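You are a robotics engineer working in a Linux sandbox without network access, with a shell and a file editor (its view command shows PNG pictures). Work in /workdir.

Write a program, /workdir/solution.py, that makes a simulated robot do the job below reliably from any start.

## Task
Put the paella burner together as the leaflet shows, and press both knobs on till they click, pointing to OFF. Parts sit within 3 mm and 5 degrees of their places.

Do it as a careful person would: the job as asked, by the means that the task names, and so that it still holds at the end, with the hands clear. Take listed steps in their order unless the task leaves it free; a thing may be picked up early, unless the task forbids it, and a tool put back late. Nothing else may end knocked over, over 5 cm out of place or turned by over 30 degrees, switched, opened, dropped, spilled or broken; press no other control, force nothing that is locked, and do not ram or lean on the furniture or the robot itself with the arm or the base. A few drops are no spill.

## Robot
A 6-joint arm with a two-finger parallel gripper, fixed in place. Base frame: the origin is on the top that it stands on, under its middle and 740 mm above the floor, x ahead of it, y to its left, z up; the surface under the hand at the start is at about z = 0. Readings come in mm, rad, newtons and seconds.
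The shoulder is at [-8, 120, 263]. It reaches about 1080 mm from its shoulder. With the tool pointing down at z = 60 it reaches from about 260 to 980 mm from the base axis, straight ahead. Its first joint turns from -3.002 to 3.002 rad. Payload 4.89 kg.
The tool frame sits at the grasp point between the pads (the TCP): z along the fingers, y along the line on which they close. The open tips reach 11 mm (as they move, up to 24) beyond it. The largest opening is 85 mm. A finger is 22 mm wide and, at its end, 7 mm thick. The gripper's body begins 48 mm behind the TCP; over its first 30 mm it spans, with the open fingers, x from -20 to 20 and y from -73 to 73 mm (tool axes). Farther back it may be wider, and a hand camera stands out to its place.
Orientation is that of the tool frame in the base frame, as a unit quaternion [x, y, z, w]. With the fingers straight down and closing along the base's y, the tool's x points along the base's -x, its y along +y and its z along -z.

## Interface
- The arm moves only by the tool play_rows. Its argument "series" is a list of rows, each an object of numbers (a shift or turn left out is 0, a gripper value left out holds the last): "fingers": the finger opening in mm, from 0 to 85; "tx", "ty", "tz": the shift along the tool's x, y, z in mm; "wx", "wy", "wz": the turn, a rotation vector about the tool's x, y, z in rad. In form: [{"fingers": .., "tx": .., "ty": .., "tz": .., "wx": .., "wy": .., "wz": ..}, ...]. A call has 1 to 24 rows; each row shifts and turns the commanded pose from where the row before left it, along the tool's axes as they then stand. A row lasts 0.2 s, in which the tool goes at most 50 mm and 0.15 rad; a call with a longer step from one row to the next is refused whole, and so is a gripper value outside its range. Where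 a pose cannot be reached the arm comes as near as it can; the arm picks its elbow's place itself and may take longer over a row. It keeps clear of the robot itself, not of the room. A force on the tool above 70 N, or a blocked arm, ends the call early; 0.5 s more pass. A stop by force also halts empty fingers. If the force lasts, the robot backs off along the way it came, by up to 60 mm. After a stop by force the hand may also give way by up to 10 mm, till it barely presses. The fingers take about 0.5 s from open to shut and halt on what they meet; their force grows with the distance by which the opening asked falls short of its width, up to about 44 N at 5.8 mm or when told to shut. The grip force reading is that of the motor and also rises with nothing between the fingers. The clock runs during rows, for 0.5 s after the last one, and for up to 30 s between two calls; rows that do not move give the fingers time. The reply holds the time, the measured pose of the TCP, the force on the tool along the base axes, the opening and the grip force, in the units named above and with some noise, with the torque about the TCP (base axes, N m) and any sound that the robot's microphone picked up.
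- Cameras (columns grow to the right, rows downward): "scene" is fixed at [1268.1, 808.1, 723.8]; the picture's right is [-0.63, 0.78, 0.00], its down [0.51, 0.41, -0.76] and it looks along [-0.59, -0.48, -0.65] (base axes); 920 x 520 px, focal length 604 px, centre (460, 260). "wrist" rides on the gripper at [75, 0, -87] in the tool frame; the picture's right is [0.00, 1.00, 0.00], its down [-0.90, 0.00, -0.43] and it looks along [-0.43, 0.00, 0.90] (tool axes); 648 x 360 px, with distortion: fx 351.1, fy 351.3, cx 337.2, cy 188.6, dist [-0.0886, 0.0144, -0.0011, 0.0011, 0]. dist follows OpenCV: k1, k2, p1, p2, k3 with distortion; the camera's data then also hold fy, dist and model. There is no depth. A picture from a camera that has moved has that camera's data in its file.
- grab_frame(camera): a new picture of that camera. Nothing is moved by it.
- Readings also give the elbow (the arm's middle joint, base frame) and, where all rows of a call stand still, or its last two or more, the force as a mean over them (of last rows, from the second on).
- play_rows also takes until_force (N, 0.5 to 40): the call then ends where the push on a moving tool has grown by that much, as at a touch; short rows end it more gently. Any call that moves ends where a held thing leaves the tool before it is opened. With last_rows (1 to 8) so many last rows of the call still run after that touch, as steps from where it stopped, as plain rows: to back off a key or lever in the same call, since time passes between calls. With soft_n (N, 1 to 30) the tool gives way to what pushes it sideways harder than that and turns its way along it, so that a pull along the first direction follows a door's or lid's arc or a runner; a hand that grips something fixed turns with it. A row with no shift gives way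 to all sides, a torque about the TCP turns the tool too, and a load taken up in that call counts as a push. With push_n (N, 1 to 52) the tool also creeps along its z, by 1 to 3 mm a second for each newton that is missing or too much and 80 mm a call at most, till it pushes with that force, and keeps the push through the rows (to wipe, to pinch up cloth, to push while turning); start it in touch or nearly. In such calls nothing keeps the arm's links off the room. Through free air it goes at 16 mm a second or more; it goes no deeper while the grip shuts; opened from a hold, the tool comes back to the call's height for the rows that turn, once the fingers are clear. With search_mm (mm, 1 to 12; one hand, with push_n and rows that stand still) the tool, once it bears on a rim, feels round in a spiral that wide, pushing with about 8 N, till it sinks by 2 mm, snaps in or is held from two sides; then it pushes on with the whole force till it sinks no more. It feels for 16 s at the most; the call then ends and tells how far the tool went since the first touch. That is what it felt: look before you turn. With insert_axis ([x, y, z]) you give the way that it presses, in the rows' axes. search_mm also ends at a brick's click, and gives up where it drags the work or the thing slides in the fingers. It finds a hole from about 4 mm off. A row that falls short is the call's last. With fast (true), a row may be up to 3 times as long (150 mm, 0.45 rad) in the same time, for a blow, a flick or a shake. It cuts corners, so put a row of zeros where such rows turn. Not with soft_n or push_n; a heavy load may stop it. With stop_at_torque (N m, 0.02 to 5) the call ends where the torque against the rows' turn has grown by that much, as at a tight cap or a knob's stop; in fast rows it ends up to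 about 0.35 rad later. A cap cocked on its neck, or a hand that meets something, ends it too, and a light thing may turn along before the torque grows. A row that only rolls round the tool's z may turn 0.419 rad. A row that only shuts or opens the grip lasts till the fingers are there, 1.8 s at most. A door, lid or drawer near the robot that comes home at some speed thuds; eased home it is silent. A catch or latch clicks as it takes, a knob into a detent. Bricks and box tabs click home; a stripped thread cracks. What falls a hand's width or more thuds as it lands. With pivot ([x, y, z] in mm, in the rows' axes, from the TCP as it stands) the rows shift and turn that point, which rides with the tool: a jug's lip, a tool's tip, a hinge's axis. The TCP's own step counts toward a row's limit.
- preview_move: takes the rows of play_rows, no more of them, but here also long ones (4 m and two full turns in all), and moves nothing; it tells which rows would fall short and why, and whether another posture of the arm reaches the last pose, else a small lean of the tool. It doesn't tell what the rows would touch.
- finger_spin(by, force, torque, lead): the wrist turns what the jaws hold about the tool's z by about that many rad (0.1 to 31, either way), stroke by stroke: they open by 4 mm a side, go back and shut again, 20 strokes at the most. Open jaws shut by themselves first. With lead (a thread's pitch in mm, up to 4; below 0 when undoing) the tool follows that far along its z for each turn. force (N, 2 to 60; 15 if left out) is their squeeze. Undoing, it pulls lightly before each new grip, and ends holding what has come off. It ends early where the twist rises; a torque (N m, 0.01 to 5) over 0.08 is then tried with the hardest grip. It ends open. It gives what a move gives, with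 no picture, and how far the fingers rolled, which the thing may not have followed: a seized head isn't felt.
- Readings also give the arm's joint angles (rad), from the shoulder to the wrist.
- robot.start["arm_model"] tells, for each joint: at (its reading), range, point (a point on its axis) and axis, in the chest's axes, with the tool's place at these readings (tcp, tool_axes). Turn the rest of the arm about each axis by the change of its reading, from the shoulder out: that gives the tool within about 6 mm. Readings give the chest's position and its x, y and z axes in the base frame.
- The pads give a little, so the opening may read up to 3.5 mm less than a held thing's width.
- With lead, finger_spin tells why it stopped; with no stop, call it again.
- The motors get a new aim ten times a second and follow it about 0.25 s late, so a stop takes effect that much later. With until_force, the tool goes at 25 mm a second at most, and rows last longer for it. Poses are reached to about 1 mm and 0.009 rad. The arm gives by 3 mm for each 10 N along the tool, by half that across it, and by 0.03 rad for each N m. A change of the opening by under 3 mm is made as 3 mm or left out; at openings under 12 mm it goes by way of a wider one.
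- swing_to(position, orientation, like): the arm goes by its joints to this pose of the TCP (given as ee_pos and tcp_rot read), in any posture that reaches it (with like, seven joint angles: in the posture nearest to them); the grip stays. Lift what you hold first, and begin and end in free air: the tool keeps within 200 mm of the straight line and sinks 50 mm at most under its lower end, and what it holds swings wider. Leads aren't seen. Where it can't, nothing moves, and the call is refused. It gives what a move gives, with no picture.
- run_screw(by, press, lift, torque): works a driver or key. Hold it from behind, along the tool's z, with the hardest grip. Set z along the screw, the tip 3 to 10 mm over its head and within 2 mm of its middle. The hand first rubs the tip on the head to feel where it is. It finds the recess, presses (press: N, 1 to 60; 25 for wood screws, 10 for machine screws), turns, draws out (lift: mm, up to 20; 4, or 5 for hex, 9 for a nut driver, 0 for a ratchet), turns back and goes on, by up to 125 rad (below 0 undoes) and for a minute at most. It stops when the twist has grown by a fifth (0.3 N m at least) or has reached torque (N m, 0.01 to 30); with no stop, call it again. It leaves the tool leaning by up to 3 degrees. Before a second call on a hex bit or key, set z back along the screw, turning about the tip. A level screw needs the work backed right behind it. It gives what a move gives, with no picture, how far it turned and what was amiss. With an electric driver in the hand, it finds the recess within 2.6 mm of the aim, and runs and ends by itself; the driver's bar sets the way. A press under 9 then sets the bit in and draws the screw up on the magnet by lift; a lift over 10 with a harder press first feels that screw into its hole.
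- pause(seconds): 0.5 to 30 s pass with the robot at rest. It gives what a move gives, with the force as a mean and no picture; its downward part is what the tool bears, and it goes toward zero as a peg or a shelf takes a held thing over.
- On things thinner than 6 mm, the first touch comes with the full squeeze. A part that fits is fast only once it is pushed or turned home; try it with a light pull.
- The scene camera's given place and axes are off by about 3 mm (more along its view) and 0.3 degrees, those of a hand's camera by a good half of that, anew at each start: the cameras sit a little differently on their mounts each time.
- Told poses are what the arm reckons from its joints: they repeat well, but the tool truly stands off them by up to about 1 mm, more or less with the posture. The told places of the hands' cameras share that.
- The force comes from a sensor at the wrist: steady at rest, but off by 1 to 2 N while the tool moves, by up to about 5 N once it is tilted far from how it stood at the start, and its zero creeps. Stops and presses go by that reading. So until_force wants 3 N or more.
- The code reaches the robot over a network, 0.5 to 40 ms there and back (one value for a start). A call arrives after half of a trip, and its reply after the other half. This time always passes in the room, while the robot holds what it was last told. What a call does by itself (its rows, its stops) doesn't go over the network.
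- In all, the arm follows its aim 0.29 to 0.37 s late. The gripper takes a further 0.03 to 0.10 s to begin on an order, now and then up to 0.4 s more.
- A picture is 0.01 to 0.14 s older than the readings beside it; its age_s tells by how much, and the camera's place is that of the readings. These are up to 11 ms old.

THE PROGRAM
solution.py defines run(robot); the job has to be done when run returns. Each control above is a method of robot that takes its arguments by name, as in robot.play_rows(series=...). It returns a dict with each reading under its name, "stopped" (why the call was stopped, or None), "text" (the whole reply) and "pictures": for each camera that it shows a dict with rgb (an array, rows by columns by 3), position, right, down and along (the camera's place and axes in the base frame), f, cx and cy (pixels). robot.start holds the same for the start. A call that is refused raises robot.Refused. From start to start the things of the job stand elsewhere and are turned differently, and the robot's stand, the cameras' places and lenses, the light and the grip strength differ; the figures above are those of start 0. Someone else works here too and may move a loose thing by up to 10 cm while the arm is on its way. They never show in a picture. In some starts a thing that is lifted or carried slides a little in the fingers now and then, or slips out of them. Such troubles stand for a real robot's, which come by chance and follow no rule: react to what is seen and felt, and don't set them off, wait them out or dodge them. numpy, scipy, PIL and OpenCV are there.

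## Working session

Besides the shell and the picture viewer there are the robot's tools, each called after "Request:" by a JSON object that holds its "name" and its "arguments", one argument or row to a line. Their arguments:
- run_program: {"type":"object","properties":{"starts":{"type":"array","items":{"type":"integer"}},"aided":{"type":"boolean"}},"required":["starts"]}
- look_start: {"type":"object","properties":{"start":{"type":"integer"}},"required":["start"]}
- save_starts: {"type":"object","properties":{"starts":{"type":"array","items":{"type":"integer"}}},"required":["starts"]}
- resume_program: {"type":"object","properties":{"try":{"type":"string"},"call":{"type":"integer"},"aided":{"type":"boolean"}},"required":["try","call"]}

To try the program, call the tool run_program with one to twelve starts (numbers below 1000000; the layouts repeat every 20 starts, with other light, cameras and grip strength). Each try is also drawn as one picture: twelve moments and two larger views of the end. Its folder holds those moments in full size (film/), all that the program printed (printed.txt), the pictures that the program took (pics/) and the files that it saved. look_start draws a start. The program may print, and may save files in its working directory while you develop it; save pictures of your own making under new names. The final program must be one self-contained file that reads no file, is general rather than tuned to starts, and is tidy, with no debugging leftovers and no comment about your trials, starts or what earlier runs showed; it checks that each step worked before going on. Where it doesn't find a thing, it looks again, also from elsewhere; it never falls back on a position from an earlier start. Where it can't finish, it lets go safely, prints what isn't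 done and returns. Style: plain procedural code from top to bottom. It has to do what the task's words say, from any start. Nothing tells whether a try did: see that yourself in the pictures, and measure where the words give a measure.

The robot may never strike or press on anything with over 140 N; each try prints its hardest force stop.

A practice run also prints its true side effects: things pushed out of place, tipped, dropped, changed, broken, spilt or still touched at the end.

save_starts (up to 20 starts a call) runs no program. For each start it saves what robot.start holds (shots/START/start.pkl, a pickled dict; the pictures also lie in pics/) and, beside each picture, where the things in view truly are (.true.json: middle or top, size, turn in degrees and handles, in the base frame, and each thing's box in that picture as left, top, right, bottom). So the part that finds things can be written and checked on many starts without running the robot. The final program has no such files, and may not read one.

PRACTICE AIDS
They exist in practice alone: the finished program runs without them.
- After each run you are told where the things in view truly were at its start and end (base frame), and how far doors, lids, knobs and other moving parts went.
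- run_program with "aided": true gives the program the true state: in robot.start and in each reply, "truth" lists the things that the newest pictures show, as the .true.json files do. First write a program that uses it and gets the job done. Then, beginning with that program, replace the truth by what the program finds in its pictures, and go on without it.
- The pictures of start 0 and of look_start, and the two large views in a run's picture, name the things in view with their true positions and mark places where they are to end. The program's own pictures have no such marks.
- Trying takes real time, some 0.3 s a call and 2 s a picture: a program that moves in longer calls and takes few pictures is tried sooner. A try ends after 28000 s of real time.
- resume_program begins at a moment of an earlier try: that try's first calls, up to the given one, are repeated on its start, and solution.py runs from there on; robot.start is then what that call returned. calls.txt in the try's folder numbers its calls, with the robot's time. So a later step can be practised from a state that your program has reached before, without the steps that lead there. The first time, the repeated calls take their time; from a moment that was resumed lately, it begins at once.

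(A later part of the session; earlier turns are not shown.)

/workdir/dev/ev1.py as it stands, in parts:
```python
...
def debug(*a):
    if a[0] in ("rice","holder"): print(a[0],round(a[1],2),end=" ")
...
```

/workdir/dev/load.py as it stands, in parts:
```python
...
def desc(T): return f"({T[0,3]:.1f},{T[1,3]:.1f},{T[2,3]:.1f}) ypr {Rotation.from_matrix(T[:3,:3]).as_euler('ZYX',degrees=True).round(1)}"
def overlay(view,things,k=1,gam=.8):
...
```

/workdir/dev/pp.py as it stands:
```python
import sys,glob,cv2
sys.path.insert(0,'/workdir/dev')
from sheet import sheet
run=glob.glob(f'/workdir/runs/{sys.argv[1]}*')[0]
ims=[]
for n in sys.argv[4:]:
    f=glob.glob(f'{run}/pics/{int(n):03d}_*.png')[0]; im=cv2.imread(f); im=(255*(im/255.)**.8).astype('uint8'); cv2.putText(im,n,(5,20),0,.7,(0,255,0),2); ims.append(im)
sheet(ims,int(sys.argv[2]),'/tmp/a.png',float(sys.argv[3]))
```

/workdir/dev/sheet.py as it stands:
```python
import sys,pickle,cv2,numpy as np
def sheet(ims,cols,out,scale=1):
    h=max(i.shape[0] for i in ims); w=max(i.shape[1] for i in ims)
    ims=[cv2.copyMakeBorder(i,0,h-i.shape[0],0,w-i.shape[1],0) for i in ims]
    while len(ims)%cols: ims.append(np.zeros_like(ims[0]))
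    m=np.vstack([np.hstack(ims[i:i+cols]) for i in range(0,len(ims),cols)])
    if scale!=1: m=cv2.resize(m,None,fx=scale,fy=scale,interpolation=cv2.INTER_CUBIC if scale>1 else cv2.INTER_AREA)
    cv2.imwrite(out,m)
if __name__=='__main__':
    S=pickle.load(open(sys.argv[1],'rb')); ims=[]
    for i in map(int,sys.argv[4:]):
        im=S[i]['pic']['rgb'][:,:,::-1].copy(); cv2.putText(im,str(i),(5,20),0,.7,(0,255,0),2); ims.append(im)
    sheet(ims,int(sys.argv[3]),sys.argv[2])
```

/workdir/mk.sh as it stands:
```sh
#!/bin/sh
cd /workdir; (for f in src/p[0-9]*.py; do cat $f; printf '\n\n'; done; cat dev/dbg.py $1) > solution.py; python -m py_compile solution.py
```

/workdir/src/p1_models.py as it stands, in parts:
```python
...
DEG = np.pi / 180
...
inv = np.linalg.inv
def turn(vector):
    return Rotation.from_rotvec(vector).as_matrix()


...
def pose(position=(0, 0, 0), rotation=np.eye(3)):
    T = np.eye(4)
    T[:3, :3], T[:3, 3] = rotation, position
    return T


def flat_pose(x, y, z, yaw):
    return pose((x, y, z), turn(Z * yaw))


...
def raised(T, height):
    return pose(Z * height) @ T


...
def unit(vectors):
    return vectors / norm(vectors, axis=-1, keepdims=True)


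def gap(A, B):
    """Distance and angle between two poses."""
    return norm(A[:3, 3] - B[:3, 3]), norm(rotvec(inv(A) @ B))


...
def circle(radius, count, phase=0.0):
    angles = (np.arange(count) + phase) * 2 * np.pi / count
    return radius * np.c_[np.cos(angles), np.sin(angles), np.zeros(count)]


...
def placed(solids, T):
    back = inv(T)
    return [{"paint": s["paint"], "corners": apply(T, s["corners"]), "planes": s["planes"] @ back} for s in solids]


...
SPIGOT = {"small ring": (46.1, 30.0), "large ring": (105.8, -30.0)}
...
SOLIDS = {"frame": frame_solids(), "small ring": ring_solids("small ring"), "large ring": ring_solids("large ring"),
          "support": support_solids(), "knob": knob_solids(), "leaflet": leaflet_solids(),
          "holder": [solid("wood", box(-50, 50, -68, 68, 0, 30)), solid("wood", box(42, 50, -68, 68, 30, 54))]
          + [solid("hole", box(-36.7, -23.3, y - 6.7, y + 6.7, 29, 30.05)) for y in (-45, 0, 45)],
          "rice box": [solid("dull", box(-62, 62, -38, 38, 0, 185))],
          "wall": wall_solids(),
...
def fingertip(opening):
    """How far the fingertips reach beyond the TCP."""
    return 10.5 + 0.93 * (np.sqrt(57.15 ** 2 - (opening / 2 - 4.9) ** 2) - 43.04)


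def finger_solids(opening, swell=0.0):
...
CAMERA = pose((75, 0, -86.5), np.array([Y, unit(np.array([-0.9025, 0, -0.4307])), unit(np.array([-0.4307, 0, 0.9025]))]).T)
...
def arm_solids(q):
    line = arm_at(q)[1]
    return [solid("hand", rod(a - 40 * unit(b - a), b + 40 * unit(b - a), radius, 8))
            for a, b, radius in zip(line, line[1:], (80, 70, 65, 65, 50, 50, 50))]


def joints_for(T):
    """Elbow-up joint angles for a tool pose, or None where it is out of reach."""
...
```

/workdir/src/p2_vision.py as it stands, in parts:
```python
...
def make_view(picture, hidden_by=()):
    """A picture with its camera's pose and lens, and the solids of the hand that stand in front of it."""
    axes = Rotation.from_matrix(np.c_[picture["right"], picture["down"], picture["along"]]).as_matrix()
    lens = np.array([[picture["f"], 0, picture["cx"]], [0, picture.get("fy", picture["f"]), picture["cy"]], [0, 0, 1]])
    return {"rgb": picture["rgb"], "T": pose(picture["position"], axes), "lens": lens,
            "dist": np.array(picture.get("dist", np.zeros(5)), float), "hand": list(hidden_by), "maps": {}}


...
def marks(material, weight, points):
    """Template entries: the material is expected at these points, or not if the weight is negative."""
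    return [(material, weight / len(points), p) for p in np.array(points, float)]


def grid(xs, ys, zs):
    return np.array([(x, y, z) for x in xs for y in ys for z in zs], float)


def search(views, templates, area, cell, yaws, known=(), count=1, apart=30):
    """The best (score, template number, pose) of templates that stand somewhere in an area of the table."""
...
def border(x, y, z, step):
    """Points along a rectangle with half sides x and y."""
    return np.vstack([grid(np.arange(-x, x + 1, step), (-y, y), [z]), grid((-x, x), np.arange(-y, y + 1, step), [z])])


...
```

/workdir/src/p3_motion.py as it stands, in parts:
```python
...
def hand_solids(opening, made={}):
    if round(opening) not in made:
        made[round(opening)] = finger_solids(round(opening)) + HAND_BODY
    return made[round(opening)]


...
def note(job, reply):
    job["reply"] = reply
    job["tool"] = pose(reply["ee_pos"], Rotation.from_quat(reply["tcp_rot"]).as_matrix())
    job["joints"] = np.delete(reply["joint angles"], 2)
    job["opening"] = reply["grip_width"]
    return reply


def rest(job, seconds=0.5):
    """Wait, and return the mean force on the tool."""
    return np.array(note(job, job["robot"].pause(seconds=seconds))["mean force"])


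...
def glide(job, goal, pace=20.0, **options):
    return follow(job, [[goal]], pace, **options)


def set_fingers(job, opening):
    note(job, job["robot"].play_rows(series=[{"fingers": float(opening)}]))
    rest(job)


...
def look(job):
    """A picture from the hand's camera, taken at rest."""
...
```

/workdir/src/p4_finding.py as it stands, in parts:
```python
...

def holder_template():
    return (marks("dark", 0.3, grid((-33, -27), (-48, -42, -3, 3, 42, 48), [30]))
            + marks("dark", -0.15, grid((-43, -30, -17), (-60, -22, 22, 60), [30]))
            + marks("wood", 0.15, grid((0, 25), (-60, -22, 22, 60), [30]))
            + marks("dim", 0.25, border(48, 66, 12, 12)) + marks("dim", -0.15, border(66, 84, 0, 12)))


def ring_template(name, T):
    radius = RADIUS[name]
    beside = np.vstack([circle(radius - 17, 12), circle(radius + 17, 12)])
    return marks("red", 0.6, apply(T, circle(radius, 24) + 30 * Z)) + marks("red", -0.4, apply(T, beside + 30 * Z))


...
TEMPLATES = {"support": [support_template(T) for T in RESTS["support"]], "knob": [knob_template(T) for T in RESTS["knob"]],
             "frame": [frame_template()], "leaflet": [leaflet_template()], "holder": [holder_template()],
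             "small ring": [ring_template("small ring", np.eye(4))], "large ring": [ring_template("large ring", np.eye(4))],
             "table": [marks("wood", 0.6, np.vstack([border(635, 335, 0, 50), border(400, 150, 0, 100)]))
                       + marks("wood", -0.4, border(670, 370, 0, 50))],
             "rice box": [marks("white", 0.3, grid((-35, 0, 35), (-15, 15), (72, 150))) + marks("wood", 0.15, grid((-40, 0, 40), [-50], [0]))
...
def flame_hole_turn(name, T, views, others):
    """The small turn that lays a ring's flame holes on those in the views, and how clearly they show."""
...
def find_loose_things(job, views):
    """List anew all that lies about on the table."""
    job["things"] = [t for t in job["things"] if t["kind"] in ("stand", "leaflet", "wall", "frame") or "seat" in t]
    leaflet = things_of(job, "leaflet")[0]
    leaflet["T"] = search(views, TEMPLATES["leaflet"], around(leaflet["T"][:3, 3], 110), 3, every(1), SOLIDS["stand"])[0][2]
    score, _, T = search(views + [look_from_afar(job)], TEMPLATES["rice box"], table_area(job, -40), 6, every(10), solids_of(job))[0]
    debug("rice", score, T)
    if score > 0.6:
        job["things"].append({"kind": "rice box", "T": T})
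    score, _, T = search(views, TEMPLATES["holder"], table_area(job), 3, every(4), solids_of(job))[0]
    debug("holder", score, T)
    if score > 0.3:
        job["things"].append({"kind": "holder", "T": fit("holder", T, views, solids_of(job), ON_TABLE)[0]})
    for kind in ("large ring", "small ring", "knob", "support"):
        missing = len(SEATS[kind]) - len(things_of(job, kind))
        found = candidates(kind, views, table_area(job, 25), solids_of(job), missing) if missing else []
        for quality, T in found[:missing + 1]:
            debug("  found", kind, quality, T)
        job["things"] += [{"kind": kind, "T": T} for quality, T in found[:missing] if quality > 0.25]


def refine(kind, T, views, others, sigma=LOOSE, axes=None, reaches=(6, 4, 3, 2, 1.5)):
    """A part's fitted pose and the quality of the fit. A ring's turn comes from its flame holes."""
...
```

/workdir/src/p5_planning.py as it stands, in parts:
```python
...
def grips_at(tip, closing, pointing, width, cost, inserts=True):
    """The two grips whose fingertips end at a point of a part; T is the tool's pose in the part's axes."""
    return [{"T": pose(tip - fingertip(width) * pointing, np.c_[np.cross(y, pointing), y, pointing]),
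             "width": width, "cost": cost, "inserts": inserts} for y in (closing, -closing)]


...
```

```bash
cd /workdir; python - <<'E'
import re
p='src/p4_finding.py'; s=open(p).read()
a=s.index("def holder_template"); b=s.index("def ring_template")
s=s[:a]+'''def holder_template():
    edges = np.vstack([grid([-50], range(-60, 61, 10), [30]), grid(range(-40, 41, 10), (-68, 68), [30]), grid((42, 50), range(-60, 61, 20), [54])])
    return (marks("dark", 0.25, grid((-33, -27), (-48, -42, -3, 3, 42, 48), [30]))
            + marks("dark", -0.1, grid((-43, -30, -17), (-60, -22, 22, 60), [30]))
            + marks("wood", 0.1, grid((0, 25), (-60, -22, 22, 60), [30])) + marks("edge", 0.3, edges)
            + marks("dim", 0.15, border(48, 66, 12, 12)) + marks("dim", -0.1, border(66, 84, 0, 12)))


'''+s[b:]
old=s[s.index('    score, _, T = search(views, TEMPLATES["holder"]'):s.index('    for kind in ("large ring", "small ring", "knob", "support"):')]
s=s.replace(old,'')
s=s.replace('''for quality, T in found[:missing] if quality > 0.25]
''','''for quality, T in found[:missing] if quality > 0.25]
'''+old.replace("0.3:","0.2:"))
open(p,'w').write(s)
E
ls runs/007_start5; grep -n "" runs/007_start5/calls.txt | sed -n 150,215p | cut -c1-220; cat dev/ex6.py dev/ex2.py; nproc
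```

```text
calls.txt
film
film.png
log.txt
pics
printed.txt
solution.py
150:150 224.5 s grab_frame
151:151 227.6 s play_rows
152:152 228.6 s pause
153:153 228.6 s grab_frame
154:154 233.5 s play_rows
155:155 234.5 s pause
156:156 234.5 s grab_frame
157:157 236.7 s play_rows
158:158 237.7 s pause
159:159 241.2 s play_rows
160:160 242.2 s pause
161:161 242.2 s grab_frame
162:162 245.3 s play_rows
163:163 246.3 s pause
164:164 247.2 s play_rows
165:165 248.2 s pause
166:166 249.2 s play_rows
167:167 250.2 s pause
168:168 251.1 s play_rows
169:169 252.1 s pause
170:170 252.9 s play_rows
171:171 253.9 s pause
172:172 253.9 s grab_frame
173:173 256.0 s play_rows
174:174 257.0 s pause
175:175 258.1 s play_rows
176:176 259.1 s pause
177:177 260.1 s pause
178:178 265.9 s play_rows
179:179 268.7 s play_rows
180:180 269.7 s pause
181:181 269.7 s grab_frame
182:182 271.7 s play_rows
183:183 272.7 s pause
184:184 272.7 s grab_frame
185:185 273.9 s pause
186:186 274.7 s play_rows
187:187 275.7 s pause
188:188 276.6 s play_rows
189:189 277.6 s pause
190:190 278.4 s play_rows
191:191 279.4 s pause
192:192 280.3 s play_rows
193:193 281.3 s pause
194:194 283.1 s play_rows
195:195 284.1 s pause
196:196 286.1 s play_rows
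197:197 287.1 s pause
198:198 288.9 s play_rows
199:199 289.9 s pause
200:200 291.8 s play_rows
201:201 292.8 s pause
202:202 294.6 s play_rows
203:203 295.6 s pause
204:204 297.5 s play_rows
205:205 298.5 s pause
206:206 300.4 s play_rows
207:207 301.4 s pause
208:208 303.0 s play_rows
209:209 304.7 s play_rows
210:210 306.0 s play_rows
211:211 307.0 s pause
212:212 308.3 s play_rows
213:213 309.4 s pause
214:214 309.4 s grab_frame
215:215 312.4 s play_rows

def run(robot):
    job = {"robot": robot, "held": None, "mount": np.eye(4), "hub": None, "failed grips": []}
    note(job, robot.start)
    find_furniture(job)
    B=job["table"]; side=-np.sign(inv(B)[0,3])
    views=[]
    for c in ((300,-200,450),(300,150,450),(250,-200,750),(200,100,750),(330,-50,600),(100,-400,500)):
        tgt=apply(B,(side*850,280,690)); cam=apply(B,(side*c[0],c[1],c[2])); opts=[]
        z=unit(tgt-cam); x=unit(np.cross(z,Z))
        for roll in (0,180,90,-90):
            T=pose(cam,np.c_[x,np.cross(z,x),z])@flat_pose(0,0,0,roll*DEG)@inv(CAMERA)
            q=joints_for(T)
            if q is not None and q[1]>-.1: opts.append((.2*norm(q-job['joints']),T))
        for _,T in sorted(opts,key=lambda o:o[0])[:8]:
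            if travel(job,T): views.append(look(job)); break
        debug(x,len(opts),len(views))
    dump("wall",job,views=views)
def run(robot):
    sc=robot.start['pictures']['scene']; out=[]
    a=sc['along']; h=np.r_[a[:2],0]; h/=np.linalg.norm(h); print(a,sc['position'])
    c=sc['position']+a*400+sc['down']*90
    t=sc['down']
    for name,y in (('front',sc['right']),('side',a),('back',-sc['right']),('side2',-a)):
        R=Rot.from_matrix(np.c_[np.cross(y,t),y,t]).as_matrix()
        r=swing(robot,c,R)
        if r is None: continue
        for w in ((85,60,40,28,16,0) if name in('front','back') else (85,16)):
            robot.play_rows(series=[{'fingers':w}]); r=robot.pause(seconds=.6)
            out.append(dict(name=name,w=w,r=r,scene=robot.grab_frame(camera='scene')['pictures']['scene'],pic=robot.grab_frame(camera='wrist')['pictures']['wrist']))
            print(name,w,r['ee_pos'],r['grip_width'],r['finger_force'],r['mean force'],r['torque'])
    r=swing(robot,np.array([450,250,300.]),np.diag([-1.,1,-1]))
    for w in (85,60,40,28,22,16,12,0):
        robot.play_rows(series=[{'fingers':w}]); r=robot.pause(seconds=.6)
        out.append(dict(name='down',w=w,r=r,pic=robot.grab_frame(camera='wrist')['pictures']['wrist']))
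    pickle.dump(out,open('hand.pkl','wb'))
2
```

```bash
cd /workdir; sed -n 108,135p runs/007_start5/calls.txt; cat > dev/ex7.py <<'E'
def run(robot):
    print(robot.start["text"]); print(robot.pause(seconds=1)["text"]); robot.grab_frame(camera="scene"); robot.grab_frame(camera="wrist")
E
cp dev/ex7.py solution.py
```

```text
108 155.0 s grab_frame
109 158.6 s play_rows
110 159.6 s pause
111 159.6 s grab_frame
112 162.6 s play_rows
113 163.6 s pause
114 166.7 s play_rows
115 167.7 s pause
116 167.7 s grab_frame
117 170.9 s play_rows
118 171.9 s pause
119 172.7 s play_rows
120 173.7 s pause
121 175.5 s play_rows
122 176.5 s pause
123 177.3 s play_rows
124 178.3 s pause
125 179.2 s play_rows
126 180.2 s pause
127 180.2 s grab_frame
128 182.4 s play_rows
129 183.4 s pause
130 184.5 s play_rows
131 185.5 s pause
132 186.5 s pause
133 192.0 s play_rows
134 193.5 s play_rows
135 194.5 s pause
```

Request:
{"name": "resume_program", "arguments": {
  "try": "007_start5",
  "call": 133
}}

```text
start 5: the program ran to its end; ended at 194 s after 3 calls; force stops 0; side effects: none; picture: runs/014_start5/film.png
truly, at the start (base frame, mm): burner frame middle [561.0, 235.0, 43.0], turned -15.0 degrees; small burner ring middle [244.0, 113.0, 20.0], turned -153.0 degrees; large burner ring middle [934.0, 63.0, 20.0], turned 101.0 degrees; pan support middle [223.0, 360.0, 35.0], turned -180.0 degrees; pan support middle [223.0, 315.0, 35.0], turned -180.0 degrees; pan support middle [147.0, 428.0, 6.0], turned 4.0 degrees; gas knob middle [303.0, 392.0, 12.0], turned 177.0 degrees; gas knob middle [109.0, 323.0, 12.0], turned 130.0 degrees; support holder middle [215.0, 315.0, 27.0], turned -180.0 degrees
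truly, at the end (base frame, mm): burner frame middle [561.0, 235.0, 43.0], turned -15.0 degrees; small burner ring middle [484.0, 255.0, 76.0], turned -15.0 degrees; large burner ring middle [439.0, 7.0, 20.0], turned -117.0 degrees; pan support middle [223.0, 360.0, 35.0], turned -180.0 degrees; pan support middle [223.0, 315.0, 35.0], turned -180.0 degrees; pan support middle [147.0, 428.0, 6.0], turned 4.0 degrees; gas knob middle [303.0, 392.0, 12.0], turned 177.0 degrees; gas knob middle [109.0, 323.0, 12.0], turned 130.0 degrees; support holder middle [215.0, 315.0, 27.0], turned -180.0 degrees
time: 192.0
ee_pos: [605.8, 251.9, 169.8]
tcp_rot: [0.684, 0.729, 0.001, 0.001]
wrist_force: [0.8, -0.2, 0.5]
torque: [0.05, 0.12, 0.0]
grip_width: 0.0
finger_force: 22.0
joint angles: [0.208, 0.424, 0.0, 1.803, 2.229, 1.571, 1.716]
elbow: [229.0, 43.0, 650.1]
joints allow a turn about the tool's z of: [1.222, -4.712]
chest position: [-0.0, -0.1, 262.9]
chest axes: [[1.0, 0.0, 0.0], [0.0, 1.0, 0.0], [0.0, 0.0, 1.0]]
stopped in row 23: the held thing left the tool; the commanded pose is now the measured one
time: 193.5
ee_pos: [605.8, 251.9, 169.7]
tcp_rot: [0.684, 0.729, 0.0, 0.0]
wrist_force: [0.8, -0.3, 0.5]
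mean force: [0.76, -0.17, 0.45]
torque: [0.06, 0.11, 0.0]
grip_width: 0.0
finger_force: 22.5
joint angles: [0.208, 0.424, 0.0, 1.801, 2.225, 1.571, 1.714]
elbow: [230.2, 43.0, 650.0]
chest position: [-0.0, -0.1, 262.9]
chest axes: [[1.0, 0.0, 0.0], [0.0, 1.0, 0.0], [0.0, 0.0, 1.0]]
```

View /workdir/runs/014_start5/film.png

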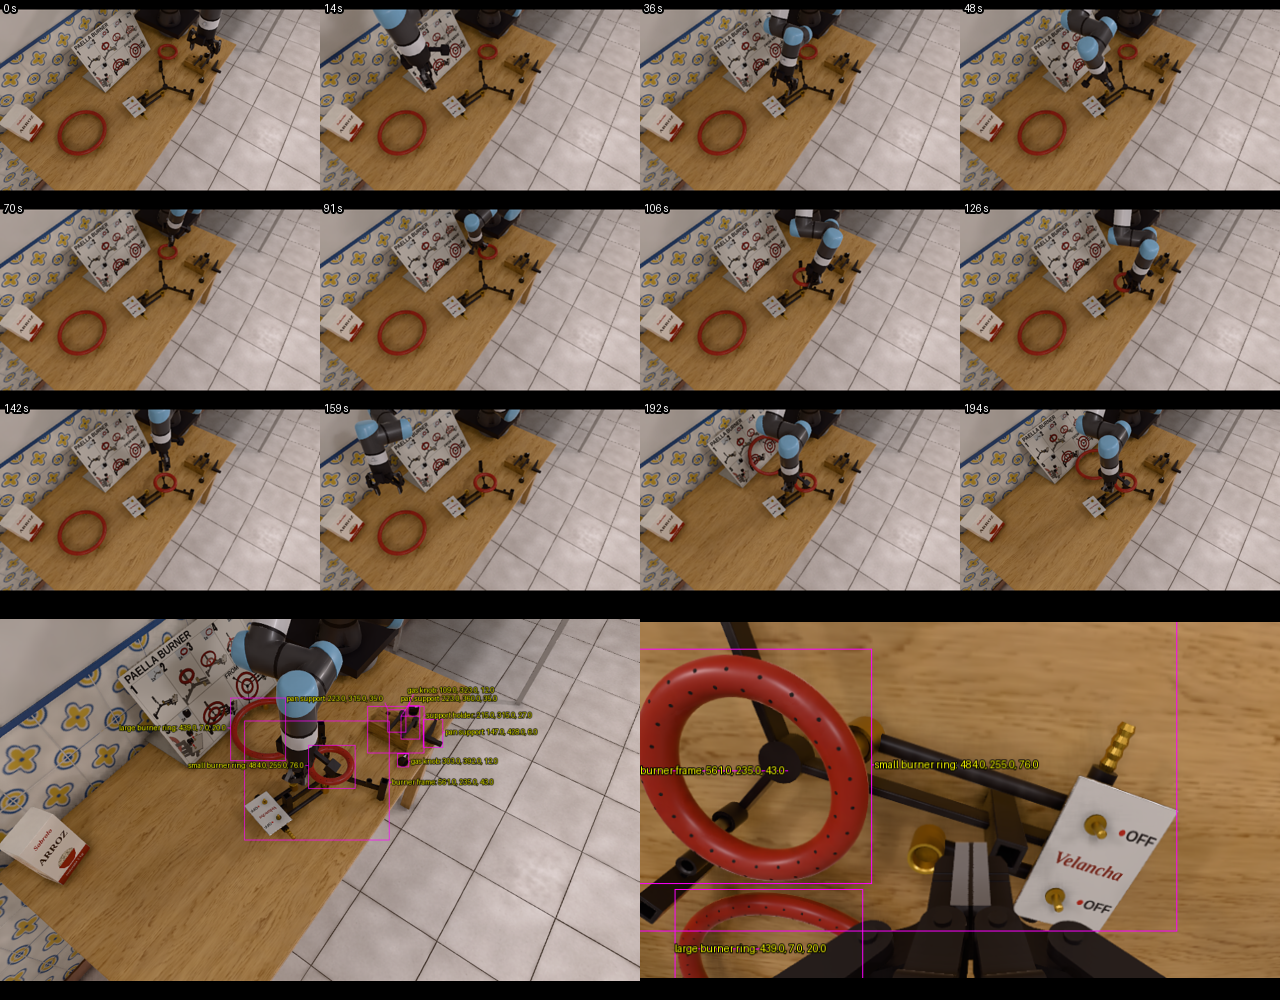

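```bash
cd /workdir; cat > solution.py <<'E'
def run(robot):
    def show(t):
        r=robot.pause(seconds=1); print(t,r["ee_pos"],r["mean force"],r["torque"],r["grip_width"],r["finger_force"],r.get("heard"))
    show("grip")
    for k in range(6):
        r=robot.play_rows(series=[{"tz":-2}]*(3 if k<3 else 12)); show(str(r["stopped"]))
        if k in (2,5): robot.grab_frame(camera="scene"); robot.grab_frame(camera="wrist")
    robot.pause(seconds=10); show("wait"); robot.grab_frame(camera="scene"); robot.grab_frame(camera="wrist")
E
```

```text
(no output)
```

Request:
{"name": "resume_program", "arguments": {
  "try": "007_start5",
  "call": 132
}}

```text
start 5: the program ran to its end; ended at 222 s after 21 calls; force stops 0; side effects: paellero outer is still touched; picture: runs/015_start5/film.png
truly, at the start (base frame, mm): burner frame middle [561.0, 235.0, 43.0], turned -15.0 degrees; small burner ring middle [244.0, 113.0, 20.0], turned -153.0 degrees; large burner ring middle [934.0, 63.0, 20.0], turned 101.0 degrees; pan support middle [223.0, 360.0, 35.0], turned -180.0 degrees; pan support middle [223.0, 315.0, 35.0], turned -180.0 degrees; pan support middle [147.0, 428.0, 6.0], turned 4.0 degrees; gas knob middle [303.0, 392.0, 12.0], turned 177.0 degrees; gas knob middle [109.0, 323.0, 12.0], turned 130.0 degrees; support holder middle [215.0, 315.0, 27.0], turned -180.0 degrees
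truly, at the end (base frame, mm): burner frame middle [561.0, 235.0, 43.0], turned -15.0 degrees; small burner ring middle [485.0, 255.0, 76.0], turned -15.0 degrees; large burner ring middle [932.0, 84.0, 54.0], turned 103.0 degrees; pan support middle [223.0, 360.0, 35.0], turned -180.0 degrees; pan support middle [223.0, 315.0, 35.0], turned -180.0 degrees; pan support middle [147.0, 428.0, 6.0], turned 4.0 degrees; gas knob middle [303.0, 392.0, 12.0], turned 177.0 degrees; gas knob middle [109.0, 323.0, 12.0], turned 130.0 degrees; rice box middle [1070.0, -160.0, 90.0], turned -166.0 degrees
grip [885.7, 161.0, 40.9] [-0.28, 0.49, 1.45] [0.15, 0.03, -0.03] 16.1 30.4 None
None [886.3, 160.0, 45.3] [0.28, 0.2, -2.22] [0.16, 0.1, -0.1] 16.1 29.7 None
None [885.6, 160.8, 52.1] [0.04, 0.3, -3.16] [0.27, 0.15, -0.01] 16.5 29.8 None
None [886.3, 161.0, 58.2] [-0.17, -0.21, -3.25] [0.32, 0.06, -0.02] 16.5 29.5 None
None [886.0, 160.9, 82.2] [0.24, -0.31, -3.01] [0.26, 0.1, -0.06] 17.2 29.4 None
None [885.7, 160.0, 106.0] [0.12, 0.53, -2.7] [0.04, 0.14, -0.01] 17.6 29.8 None
None [886.0, 160.8, 130.0] [0.06, -0.21, -3.11] [0.06, 0.0, 0.04] 17.6 30.1 None
wait [886.0, 160.8, 130.1] [-0.04, -0.07, -2.81] [0.02, 0.01, 0.03] 17.6 29.8 None
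```

```bash
cd /workdir; ls runs/015_start5/pics; python dev/pp.py 015 2 0.8 $(ls runs/015_start5/pics | cut -c1-3 | tail -6)
```

```text
165_scene.json
165_scene.png
166_wrist.json
166_wrist.png
174_scene.json
174_scene.png
175_wrist.json
175_wrist.png
179_scene.json
179_scene.png
180_wrist.json
180_wrist.png
```

View /tmp/a.png

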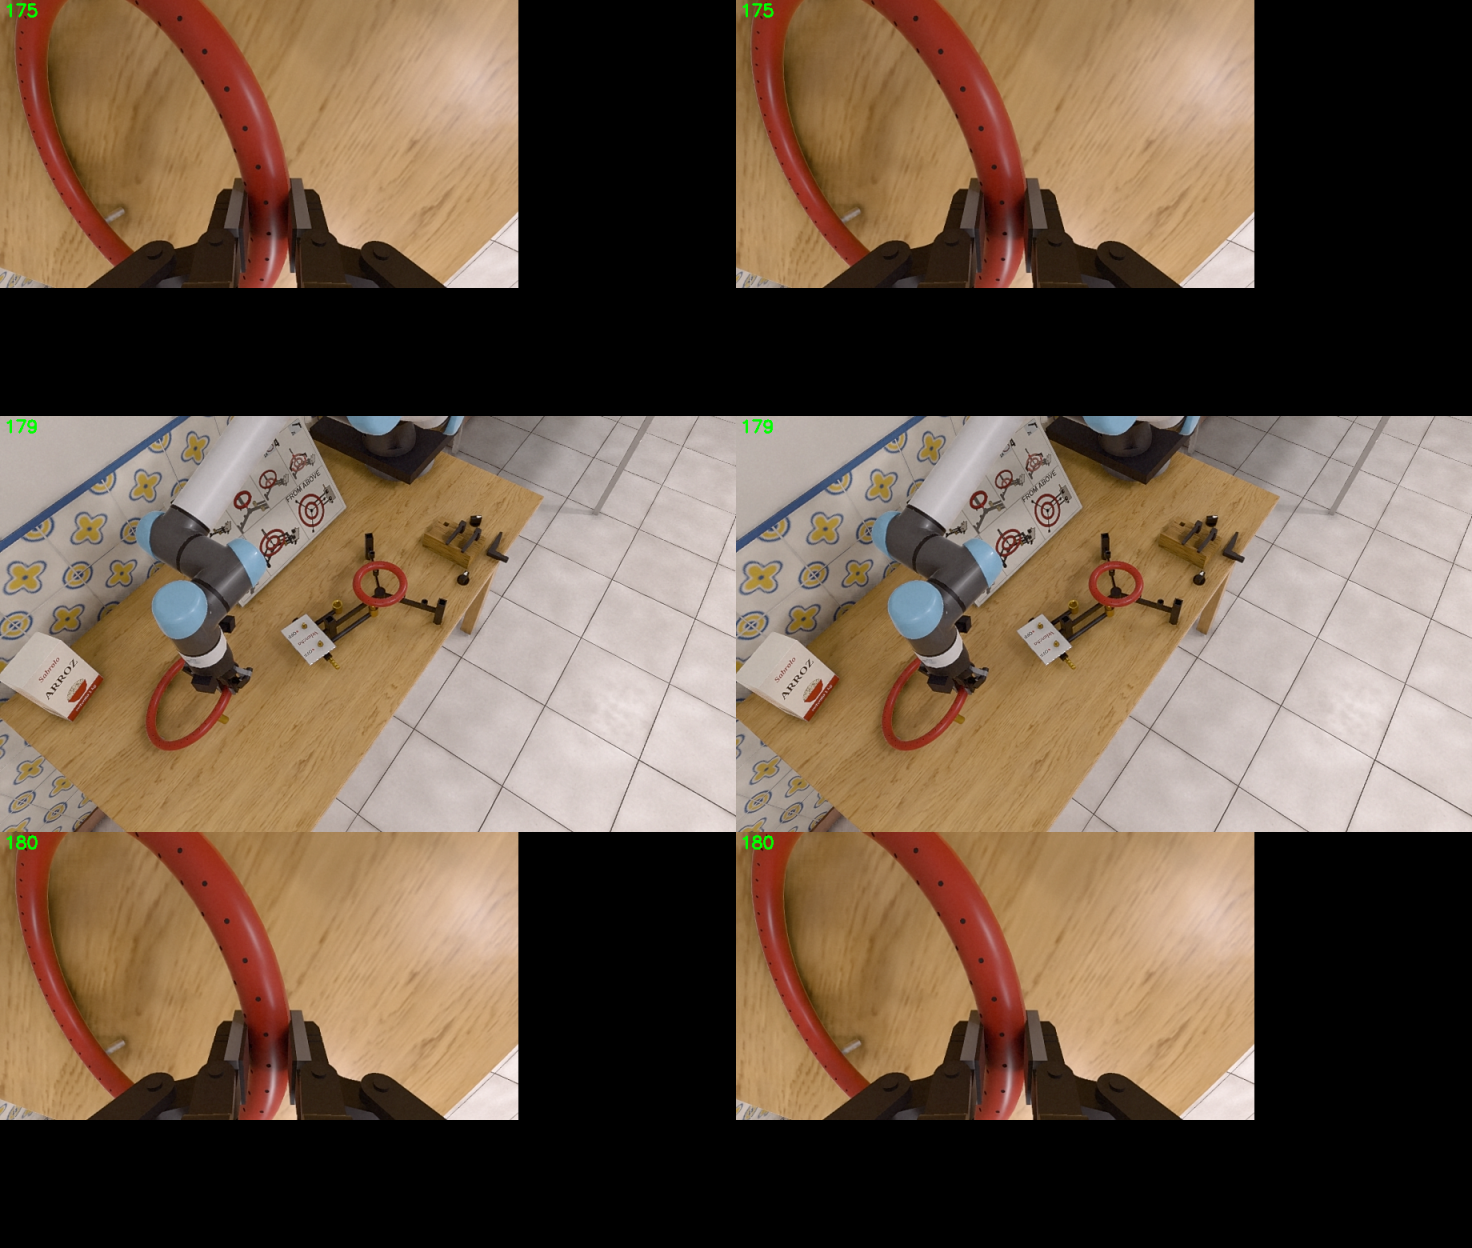

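```bash
cd /workdir
cat > dev/ex8.py <<'E'
def run(robot):
    job = {"robot": robot, "held": None, "mount": pose((.8,-.9,-1.4)), "hub": None, "failed grips": [], "things": []}
    note(job, robot.start)
    T=flat_pose(933.9,61.6,-1.0,100.5*DEG); kind="large ring"
    for leg,h in ((SPIGOT[kind],2),(SPIGOT[kind],6),(SPIGOT[kind],10),(circle(110,3)[1][:2],3)):
        out=unit(np.r_[leg,0]); g=[T@g["T"] for g in grips_at(np.r_[leg,h],out,-Z,18,0)]
        G=min(g,key=lambda G:gap(G,job["tool"])[1])
        glide(job,raised(G,60),30); set_fingers(job,40)
        q,T2=refine(kind,T,[look(job)],[],np.array([3,3,.2,.002,.002,.03])); debug("pose",q,T2)
        G=T2@inv(T)@G; T=T2
        glide(job,G,8); f0=rest(job); t0=np.array(job["reply"]["torque"]); set_fingers(job,0); hand=inv(job["tool"])@T; debug("grip",leg,h,job["opening"],job["reply"]["finger_force"])
        G=job["tool"]
        for up in (10,20,40,70,70):
            st=glide(job,raised(G,up),4); f=rest(job,2)-f0; v=[look(job)]
            pads=job["tool"]@pose(Z*(fingertip(18)-25))
            best=max((refine(kind,pads@pose(rotation=turn(X*a*DEG))@inv(pads)@job["tool"]@hand,v,[],np.array([2,1,2,.1,.1,.02]),pads,(12,8,6,4,3,2,1.5)) for a in range(-30,31,5)),key=lambda r:r[0])
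            debug(" up",up,st,f,np.array(job["reply"]["torque"])-t0,job["opening"],best[0],inv(T)@best[1])
        robot.grab_frame(camera="scene")
        glide(job,G,4); set_fingers(job,40); glide(job,raised(G,60),10)
E
./mk.sh dev/ex8.py
```

```text
(no output)
```

Request:
{"name": "resume_program", "arguments": {
  "try": "007_start5",
  "call": 116
}}

```text
start 5: the program ran to its end; ended at 382 s after 136 calls; force stops 0; side effects: none; picture: runs/016_start5/film.png
truly, at the start (base frame, mm): burner frame middle [561.0, 235.0, 43.0], turned -15.0 degrees; small burner ring middle [244.0, 113.0, 20.0], turned -153.0 degrees; large burner ring middle [934.0, 63.0, 20.0], turned 101.0 degrees; pan support middle [223.0, 360.0, 35.0], turned -180.0 degrees; pan support middle [223.0, 315.0, 35.0], turned -180.0 degrees; pan support middle [147.0, 428.0, 6.0], turned 4.0 degrees; gas knob middle [303.0, 392.0, 12.0], turned 177.0 degrees; gas knob middle [109.0, 323.0, 12.0], turned 130.0 degrees; support holder middle [215.0, 315.0, 27.0], turned -180.0 degrees
truly, at the end (base frame, mm): burner frame middle [561.0, 235.0, 43.0], turned -15.0 degrees; small burner ring middle [485.0, 255.0, 76.0], turned -15.0 degrees; large burner ring middle [927.0, 72.0, 20.0], turned 106.0 degrees; pan support middle [223.0, 360.0, 35.0], turned -180.0 degrees; pan support middle [223.0, 315.0, 35.0], turned -180.0 degrees; pan support middle [147.0, 428.0, 6.0], turned 4.0 degrees; gas knob middle [303.0, 392.0, 12.0], turned 177.0 degrees; gas knob middle [109.0, 323.0, 12.0], turned 130.0 degrees; rice box middle [1070.0, -160.0, 90.0], turned -166.0 degrees; leaflet middle [476.0, -111.0, 133.0], turned 177.0 degrees
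```

```bash
cd /workdir; cat runs/016*/log.txt; ls runs/016*/pics | grep png | tr '\n' ' '
```

```text
pose 0.878 (933.4 61.7 -1.1|0.1 -0.1 100.3)
grip [106 -30] 2 16.5 29.5
 up 10 None [0.19 0.3 -5.17] [0.39 -0.08 -0.01] 16.5 0.716 (-0.1 8.3 34.1|1.9 9.8 0.4)
 up 20 None [0.42 0.03 -4.99] [0.45 -0.05 0] 16.5 0.651 (2.1 10.3 30.7|2.8 3.1 -3.9)
 up 40 None [0.12 0.42 -4.91] [0.39 -0.12 -0.02] 16.5 0.647 (2.4 11.5 49.8|3.2 3.0 -4.4)
 up 70 None [0.15 -0.27 -5] [0.48 -0.08 -0.02] 16.5 0.71 (1.7 10.5 78.6|3.2 2.2 -3.9)
 up 70 None [0.13 -0.24 -4.97] [0.46 -0.05 -0.01] 16.5 0.708 (1.7 10.4 78.5|3.2 2.2 -3.9)
pose 0.87 (925.9 63.1 -1.1|0.1 -0.1 103.9)
grip [106 -30] 6 15.6 29
 up 10 None [0.51 -0.29 -4.91] [0.44 0.09 -0.01] 15.6 0.83 (-3.2 -3.4 33.4|-1.3 10.3 0.3)
 up 20 None [0.2 0.14 -5.54] [0.39 0.06 -0.01] 15.6 0.767 (-2.3 -3.9 43.0|-0.8 9.7 -0.0)
 up 40 None [0.25 -0.24 -4.75] [0.49 0.02 -0.01] 15.6 0.727 (-3.9 -2.8 67.9|-1.1 12.1 0.8)
 up 70 None [0.16 0.28 -5.07] [0.38 0.01 -0.01] 15.6 0.754 (-3.3 -3.9 97.3|-1.0 11.5 0.5)
 up 70 None [0.19 0.27 -5.1] [0.38 0 -0.01] 15.6 0.756 (-3.3 -3.9 98.1|-1.0 11.9 0.7)
pose 0.86 (929.4 64.7 -1.2|0.1 -0.2 106.4)
grip [106 -30] 10 16.1 30
 up 10 None [0.37 0.44 -5.52] [0.4 0.07 -0.01] 16.1 0.703 (-0.2 -2.1 16.2|2.2 1.6 2.4)
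 up 20 None [0 0.54 -5.93] [0.32 0.07 -0.02] 16.1 0.702 (-3.8 -2.9 45.4|-0.4 10.9 0.6)
 up 40 None [0.57 0.41 -5.84] [0.39 0.11 0] 16.1 0.68 (-2.6 -3.0 56.6|1.1 6.2 2.2)
 up 70 None [0.1 0.26 -5.44] [0.43 0.08 -0.01] 16.1 0.637 (-1.1 -1.0 79.9|2.3 3.6 2.3)
 up 70 None [0.07 0.26 -5.42] [0.42 0.03 -0.02] 16.1 0.645 (-0.6 -0.9 78.0|2.4 2.5 2.3)
pose 0.77 (934.1 66.7 -1.2|0.1 -0.3 109.6)
grip [-55 95.3] 3 15.6 29.4
 up 10 None [-0.43 -0.09 -4.28] [-0.12 0.15 0.02] 16.1 0.745 (9.6 5.0 20.1|-2.7 -2.8 -3.1)
 up 20 None [0.09 -0.37 -4.68] [-0.18 0.28 0] 16.1 0.789 (8.2 3.4 32.3|-4.7 0.7 -0.5)
 up 40 None [-0.26 -0.3 -3.58] [-0.04 0.16 -0.01] 16.7 0.803 (5.7 7.3 37.0|2.3 4.2 -0.2)
 up 70 None [0.11 -0.23 -3.83] [-0.07 0.17 -0.08] 17.2 0.8 (0.4 22.9 31.2|19.7 9.6 -2.0)
 up 70 None [0.24 0.85 -3.59] [-0.07 0.19 -0.02] 17.2 0.806 (-0.2 22.7 31.6|20.1 9.6 -1.8)
139_wrist.png 144_wrist.png 153_wrist.png 158_wrist.png 163_wrist.png 167_wrist.png 172_wrist.png 173_scene.png 183_wrist.png 192_wrist.png 196_wrist.png 201_wrist.png 205_wrist.png 210_wrist.png 211_scene.png 220_wrist.png 229_wrist.png 234_wrist.png 238_wrist.png 242_wrist.png 247_wrist.png 248_scene.png 257_wrist.png 266_wrist.png 270_wrist.png 275_wrist.png 279_wrist.png 283_wrist.png 284_scene.png 
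```

```bash
cd /workdir; python dev/pp.py 016 3 0.62 172 210 247 173 211 248
```

```text
(no output)
```

View /tmp/a.png

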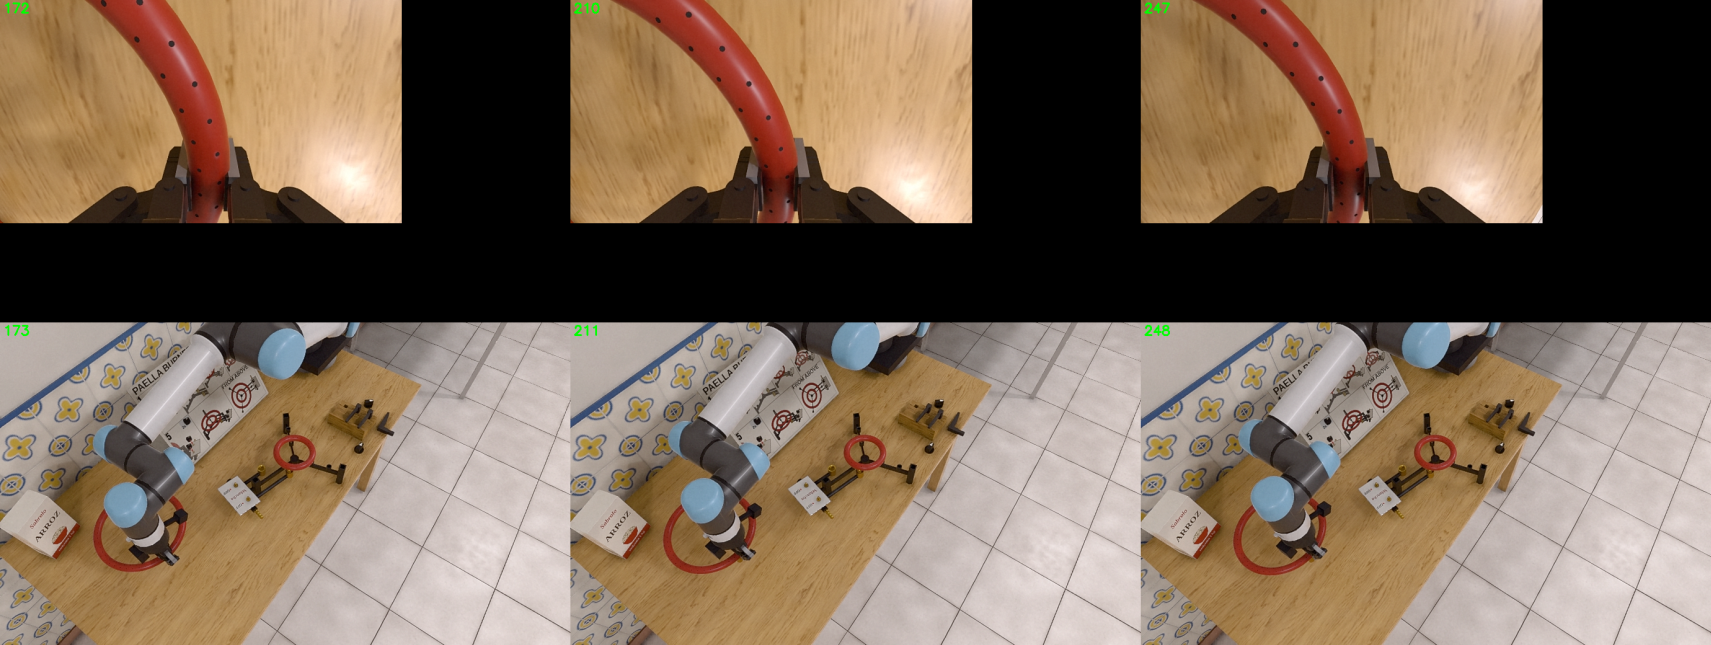

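```bash
cd /workdir
cat > dev/t.py <<'E'
exec(open('load.py').read())
R='/workdir/runs/016_start5/pics/'
def pic(n):
    f=glob.glob(R+f'{n}_*.json')[0]; f=[x for x in glob.glob(R+f'{n}_*.json') if 'true' not in x][0]; d=json.load(open(f)); d['rgb']=cv2.imread(f[:-4]+'png')[:,:,::-1].copy(); return d
print({k:v for k,v in pic(172).items() if k!='rgb'})
F=pose((484.6,254.8,-.7),turn(Z*-15.3*DEG)); small=placed(SOLIDS['small ring'],raised(F,56))
for w,s,h,T0 in ((172,173,2,(933.4,61.7,100.3)),(210,211,6,(925.9,63.1,103.9)),(247,248,10,(929.4,64.7,106.4))):
    V=make_view(pic(w)); tool=V['T']@inv(CAMERA); V['hand']=placed(finger_solids(16,1.2),tool); V['T']=V['T']@pose((.8,-.9,-1.4))
    S=make_view(pic(s),placed(hand_solids(16),tool)+arm_solids(joints_for(tool)))
    t=time.time(); _,share,m=fit('frame',F,[S],small,np.full(6,1e-4),reaches=(8,6,4,3,2,1.5),calibrate=True); print('scene',share,desc(m),time.time()-t); S['T']=S['T']@m
    T=flat_pose(T0[0],T0[1],69,T0[2]*DEG); pads=tool@pose(Z*(fingertip(18)-30+h))
    for a in (-8,0,8):
      for b in (0,):
        t=time.time();P,q,_=fit('large ring',pads@pose(rotation=turn(X*a*DEG+Z*b*DEG))@inv(pads)@T,[V,S],[],np.array([2,1,2,.1,.1,.1]),pads,(16,12,8,6,4,3,2,1.5))
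        print(a,round(q,2),desc(inv(pads)@P@inv(T)@pads),flame_hole_turn('large ring',P,[V],[]),time.time()-t)
    ims=[overlay(V,[('large ring',P)]),overlay(S,[('large ring',P),('frame',F)],2)[280:900,200:1300]]
sheet(ims,2,'/tmp/a.png',.8)
E
cd dev; python t.py
```

```text
{'position': [870.2, 176.3, 181.5], 'right': [0.0956, 0.9953, 0.0107], 'down': [0.8977, -0.0909, 0.431], 'along': [0.43, -0.0316, -0.9023], 'f': 351.1, 'cx': 337.2, 'cy': 188.6, 'fy': 351.3, 'dist': [-0.0886, 0.0144, -0.0011, 0.0011, 0], 'model': 'radial', 'age_s': 0.119}
scene 0.9528795811518325 (0.5,0.1,-1.1) ypr [-0.   0.  -0.2] 0.06986808776855469
-8 0.69 (1.2,0.8,-3.5) ypr [3.  1.4 0.1] (np.float64(-0.002279485234916129), np.float64(0.047300594539374616)) 0.22181963920593262
0 0.62 (0.1,-0.2,-1.8) ypr [4.4 2.9 1.7] (np.float64(0.00792257901907526), np.float64(0.06406202703363166)) 0.2122044563293457
8 0.62 (0.1,-0.2,-1.8) ypr [4.5 2.9 1.8] (np.float64(0.007952447265569484), np.float64(0.0643565787360088)) 0.2282264232635498
scene 0.9528795811518325 (0.5,0.1,-1.0) ypr [-0.   0.  -0.2] 0.06566858291625977
-8 0.74 (-0.2,2.5,-4.2) ypr [-3.   0.6 -1.3] (np.float64(0.010410410461624775), np.float64(0.0377680770498988)) 0.20479154586791992
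0 0.71 (-2.2,2.5,-3.8) ypr [-1.9  0.7 -1.2] (np.float64(0.028943086148090946), np.float64(0.039497788669561565)) 0.2158806324005127
8 0.74 (-0.0,2.6,-4.3) ypr [-3.   0.7 -1.2] (np.float64(0.008894766741723778), np.float64(0.03673555368168094)) 0.20798945426940918
scene 0.9503916449086162 (0.5,0.1,-1.0) ypr [-0.   0.  -0.2] 0.0747525691986084
-8 0.71 (-1.2,2.2,-2.5) ypr [-2.1  0.2 -1.2] (np.float64(0.02688036978572708), np.float64(0.03865729581973593)) 0.21222782135009766
0 0.71 (-1.2,2.3,-2.6) ypr [-2.1  0.2 -1.2] (np.float64(0.026651035173197644), np.float64(0.037826816579026666)) 0.23131465911865234
8 0.71 (0.7,2.5,-3.0) ypr [-3.   0.3 -1.1] (np.float64(0.010118443650176443), np.float64(0.034330869608285165)) 0.21342206001281738
```

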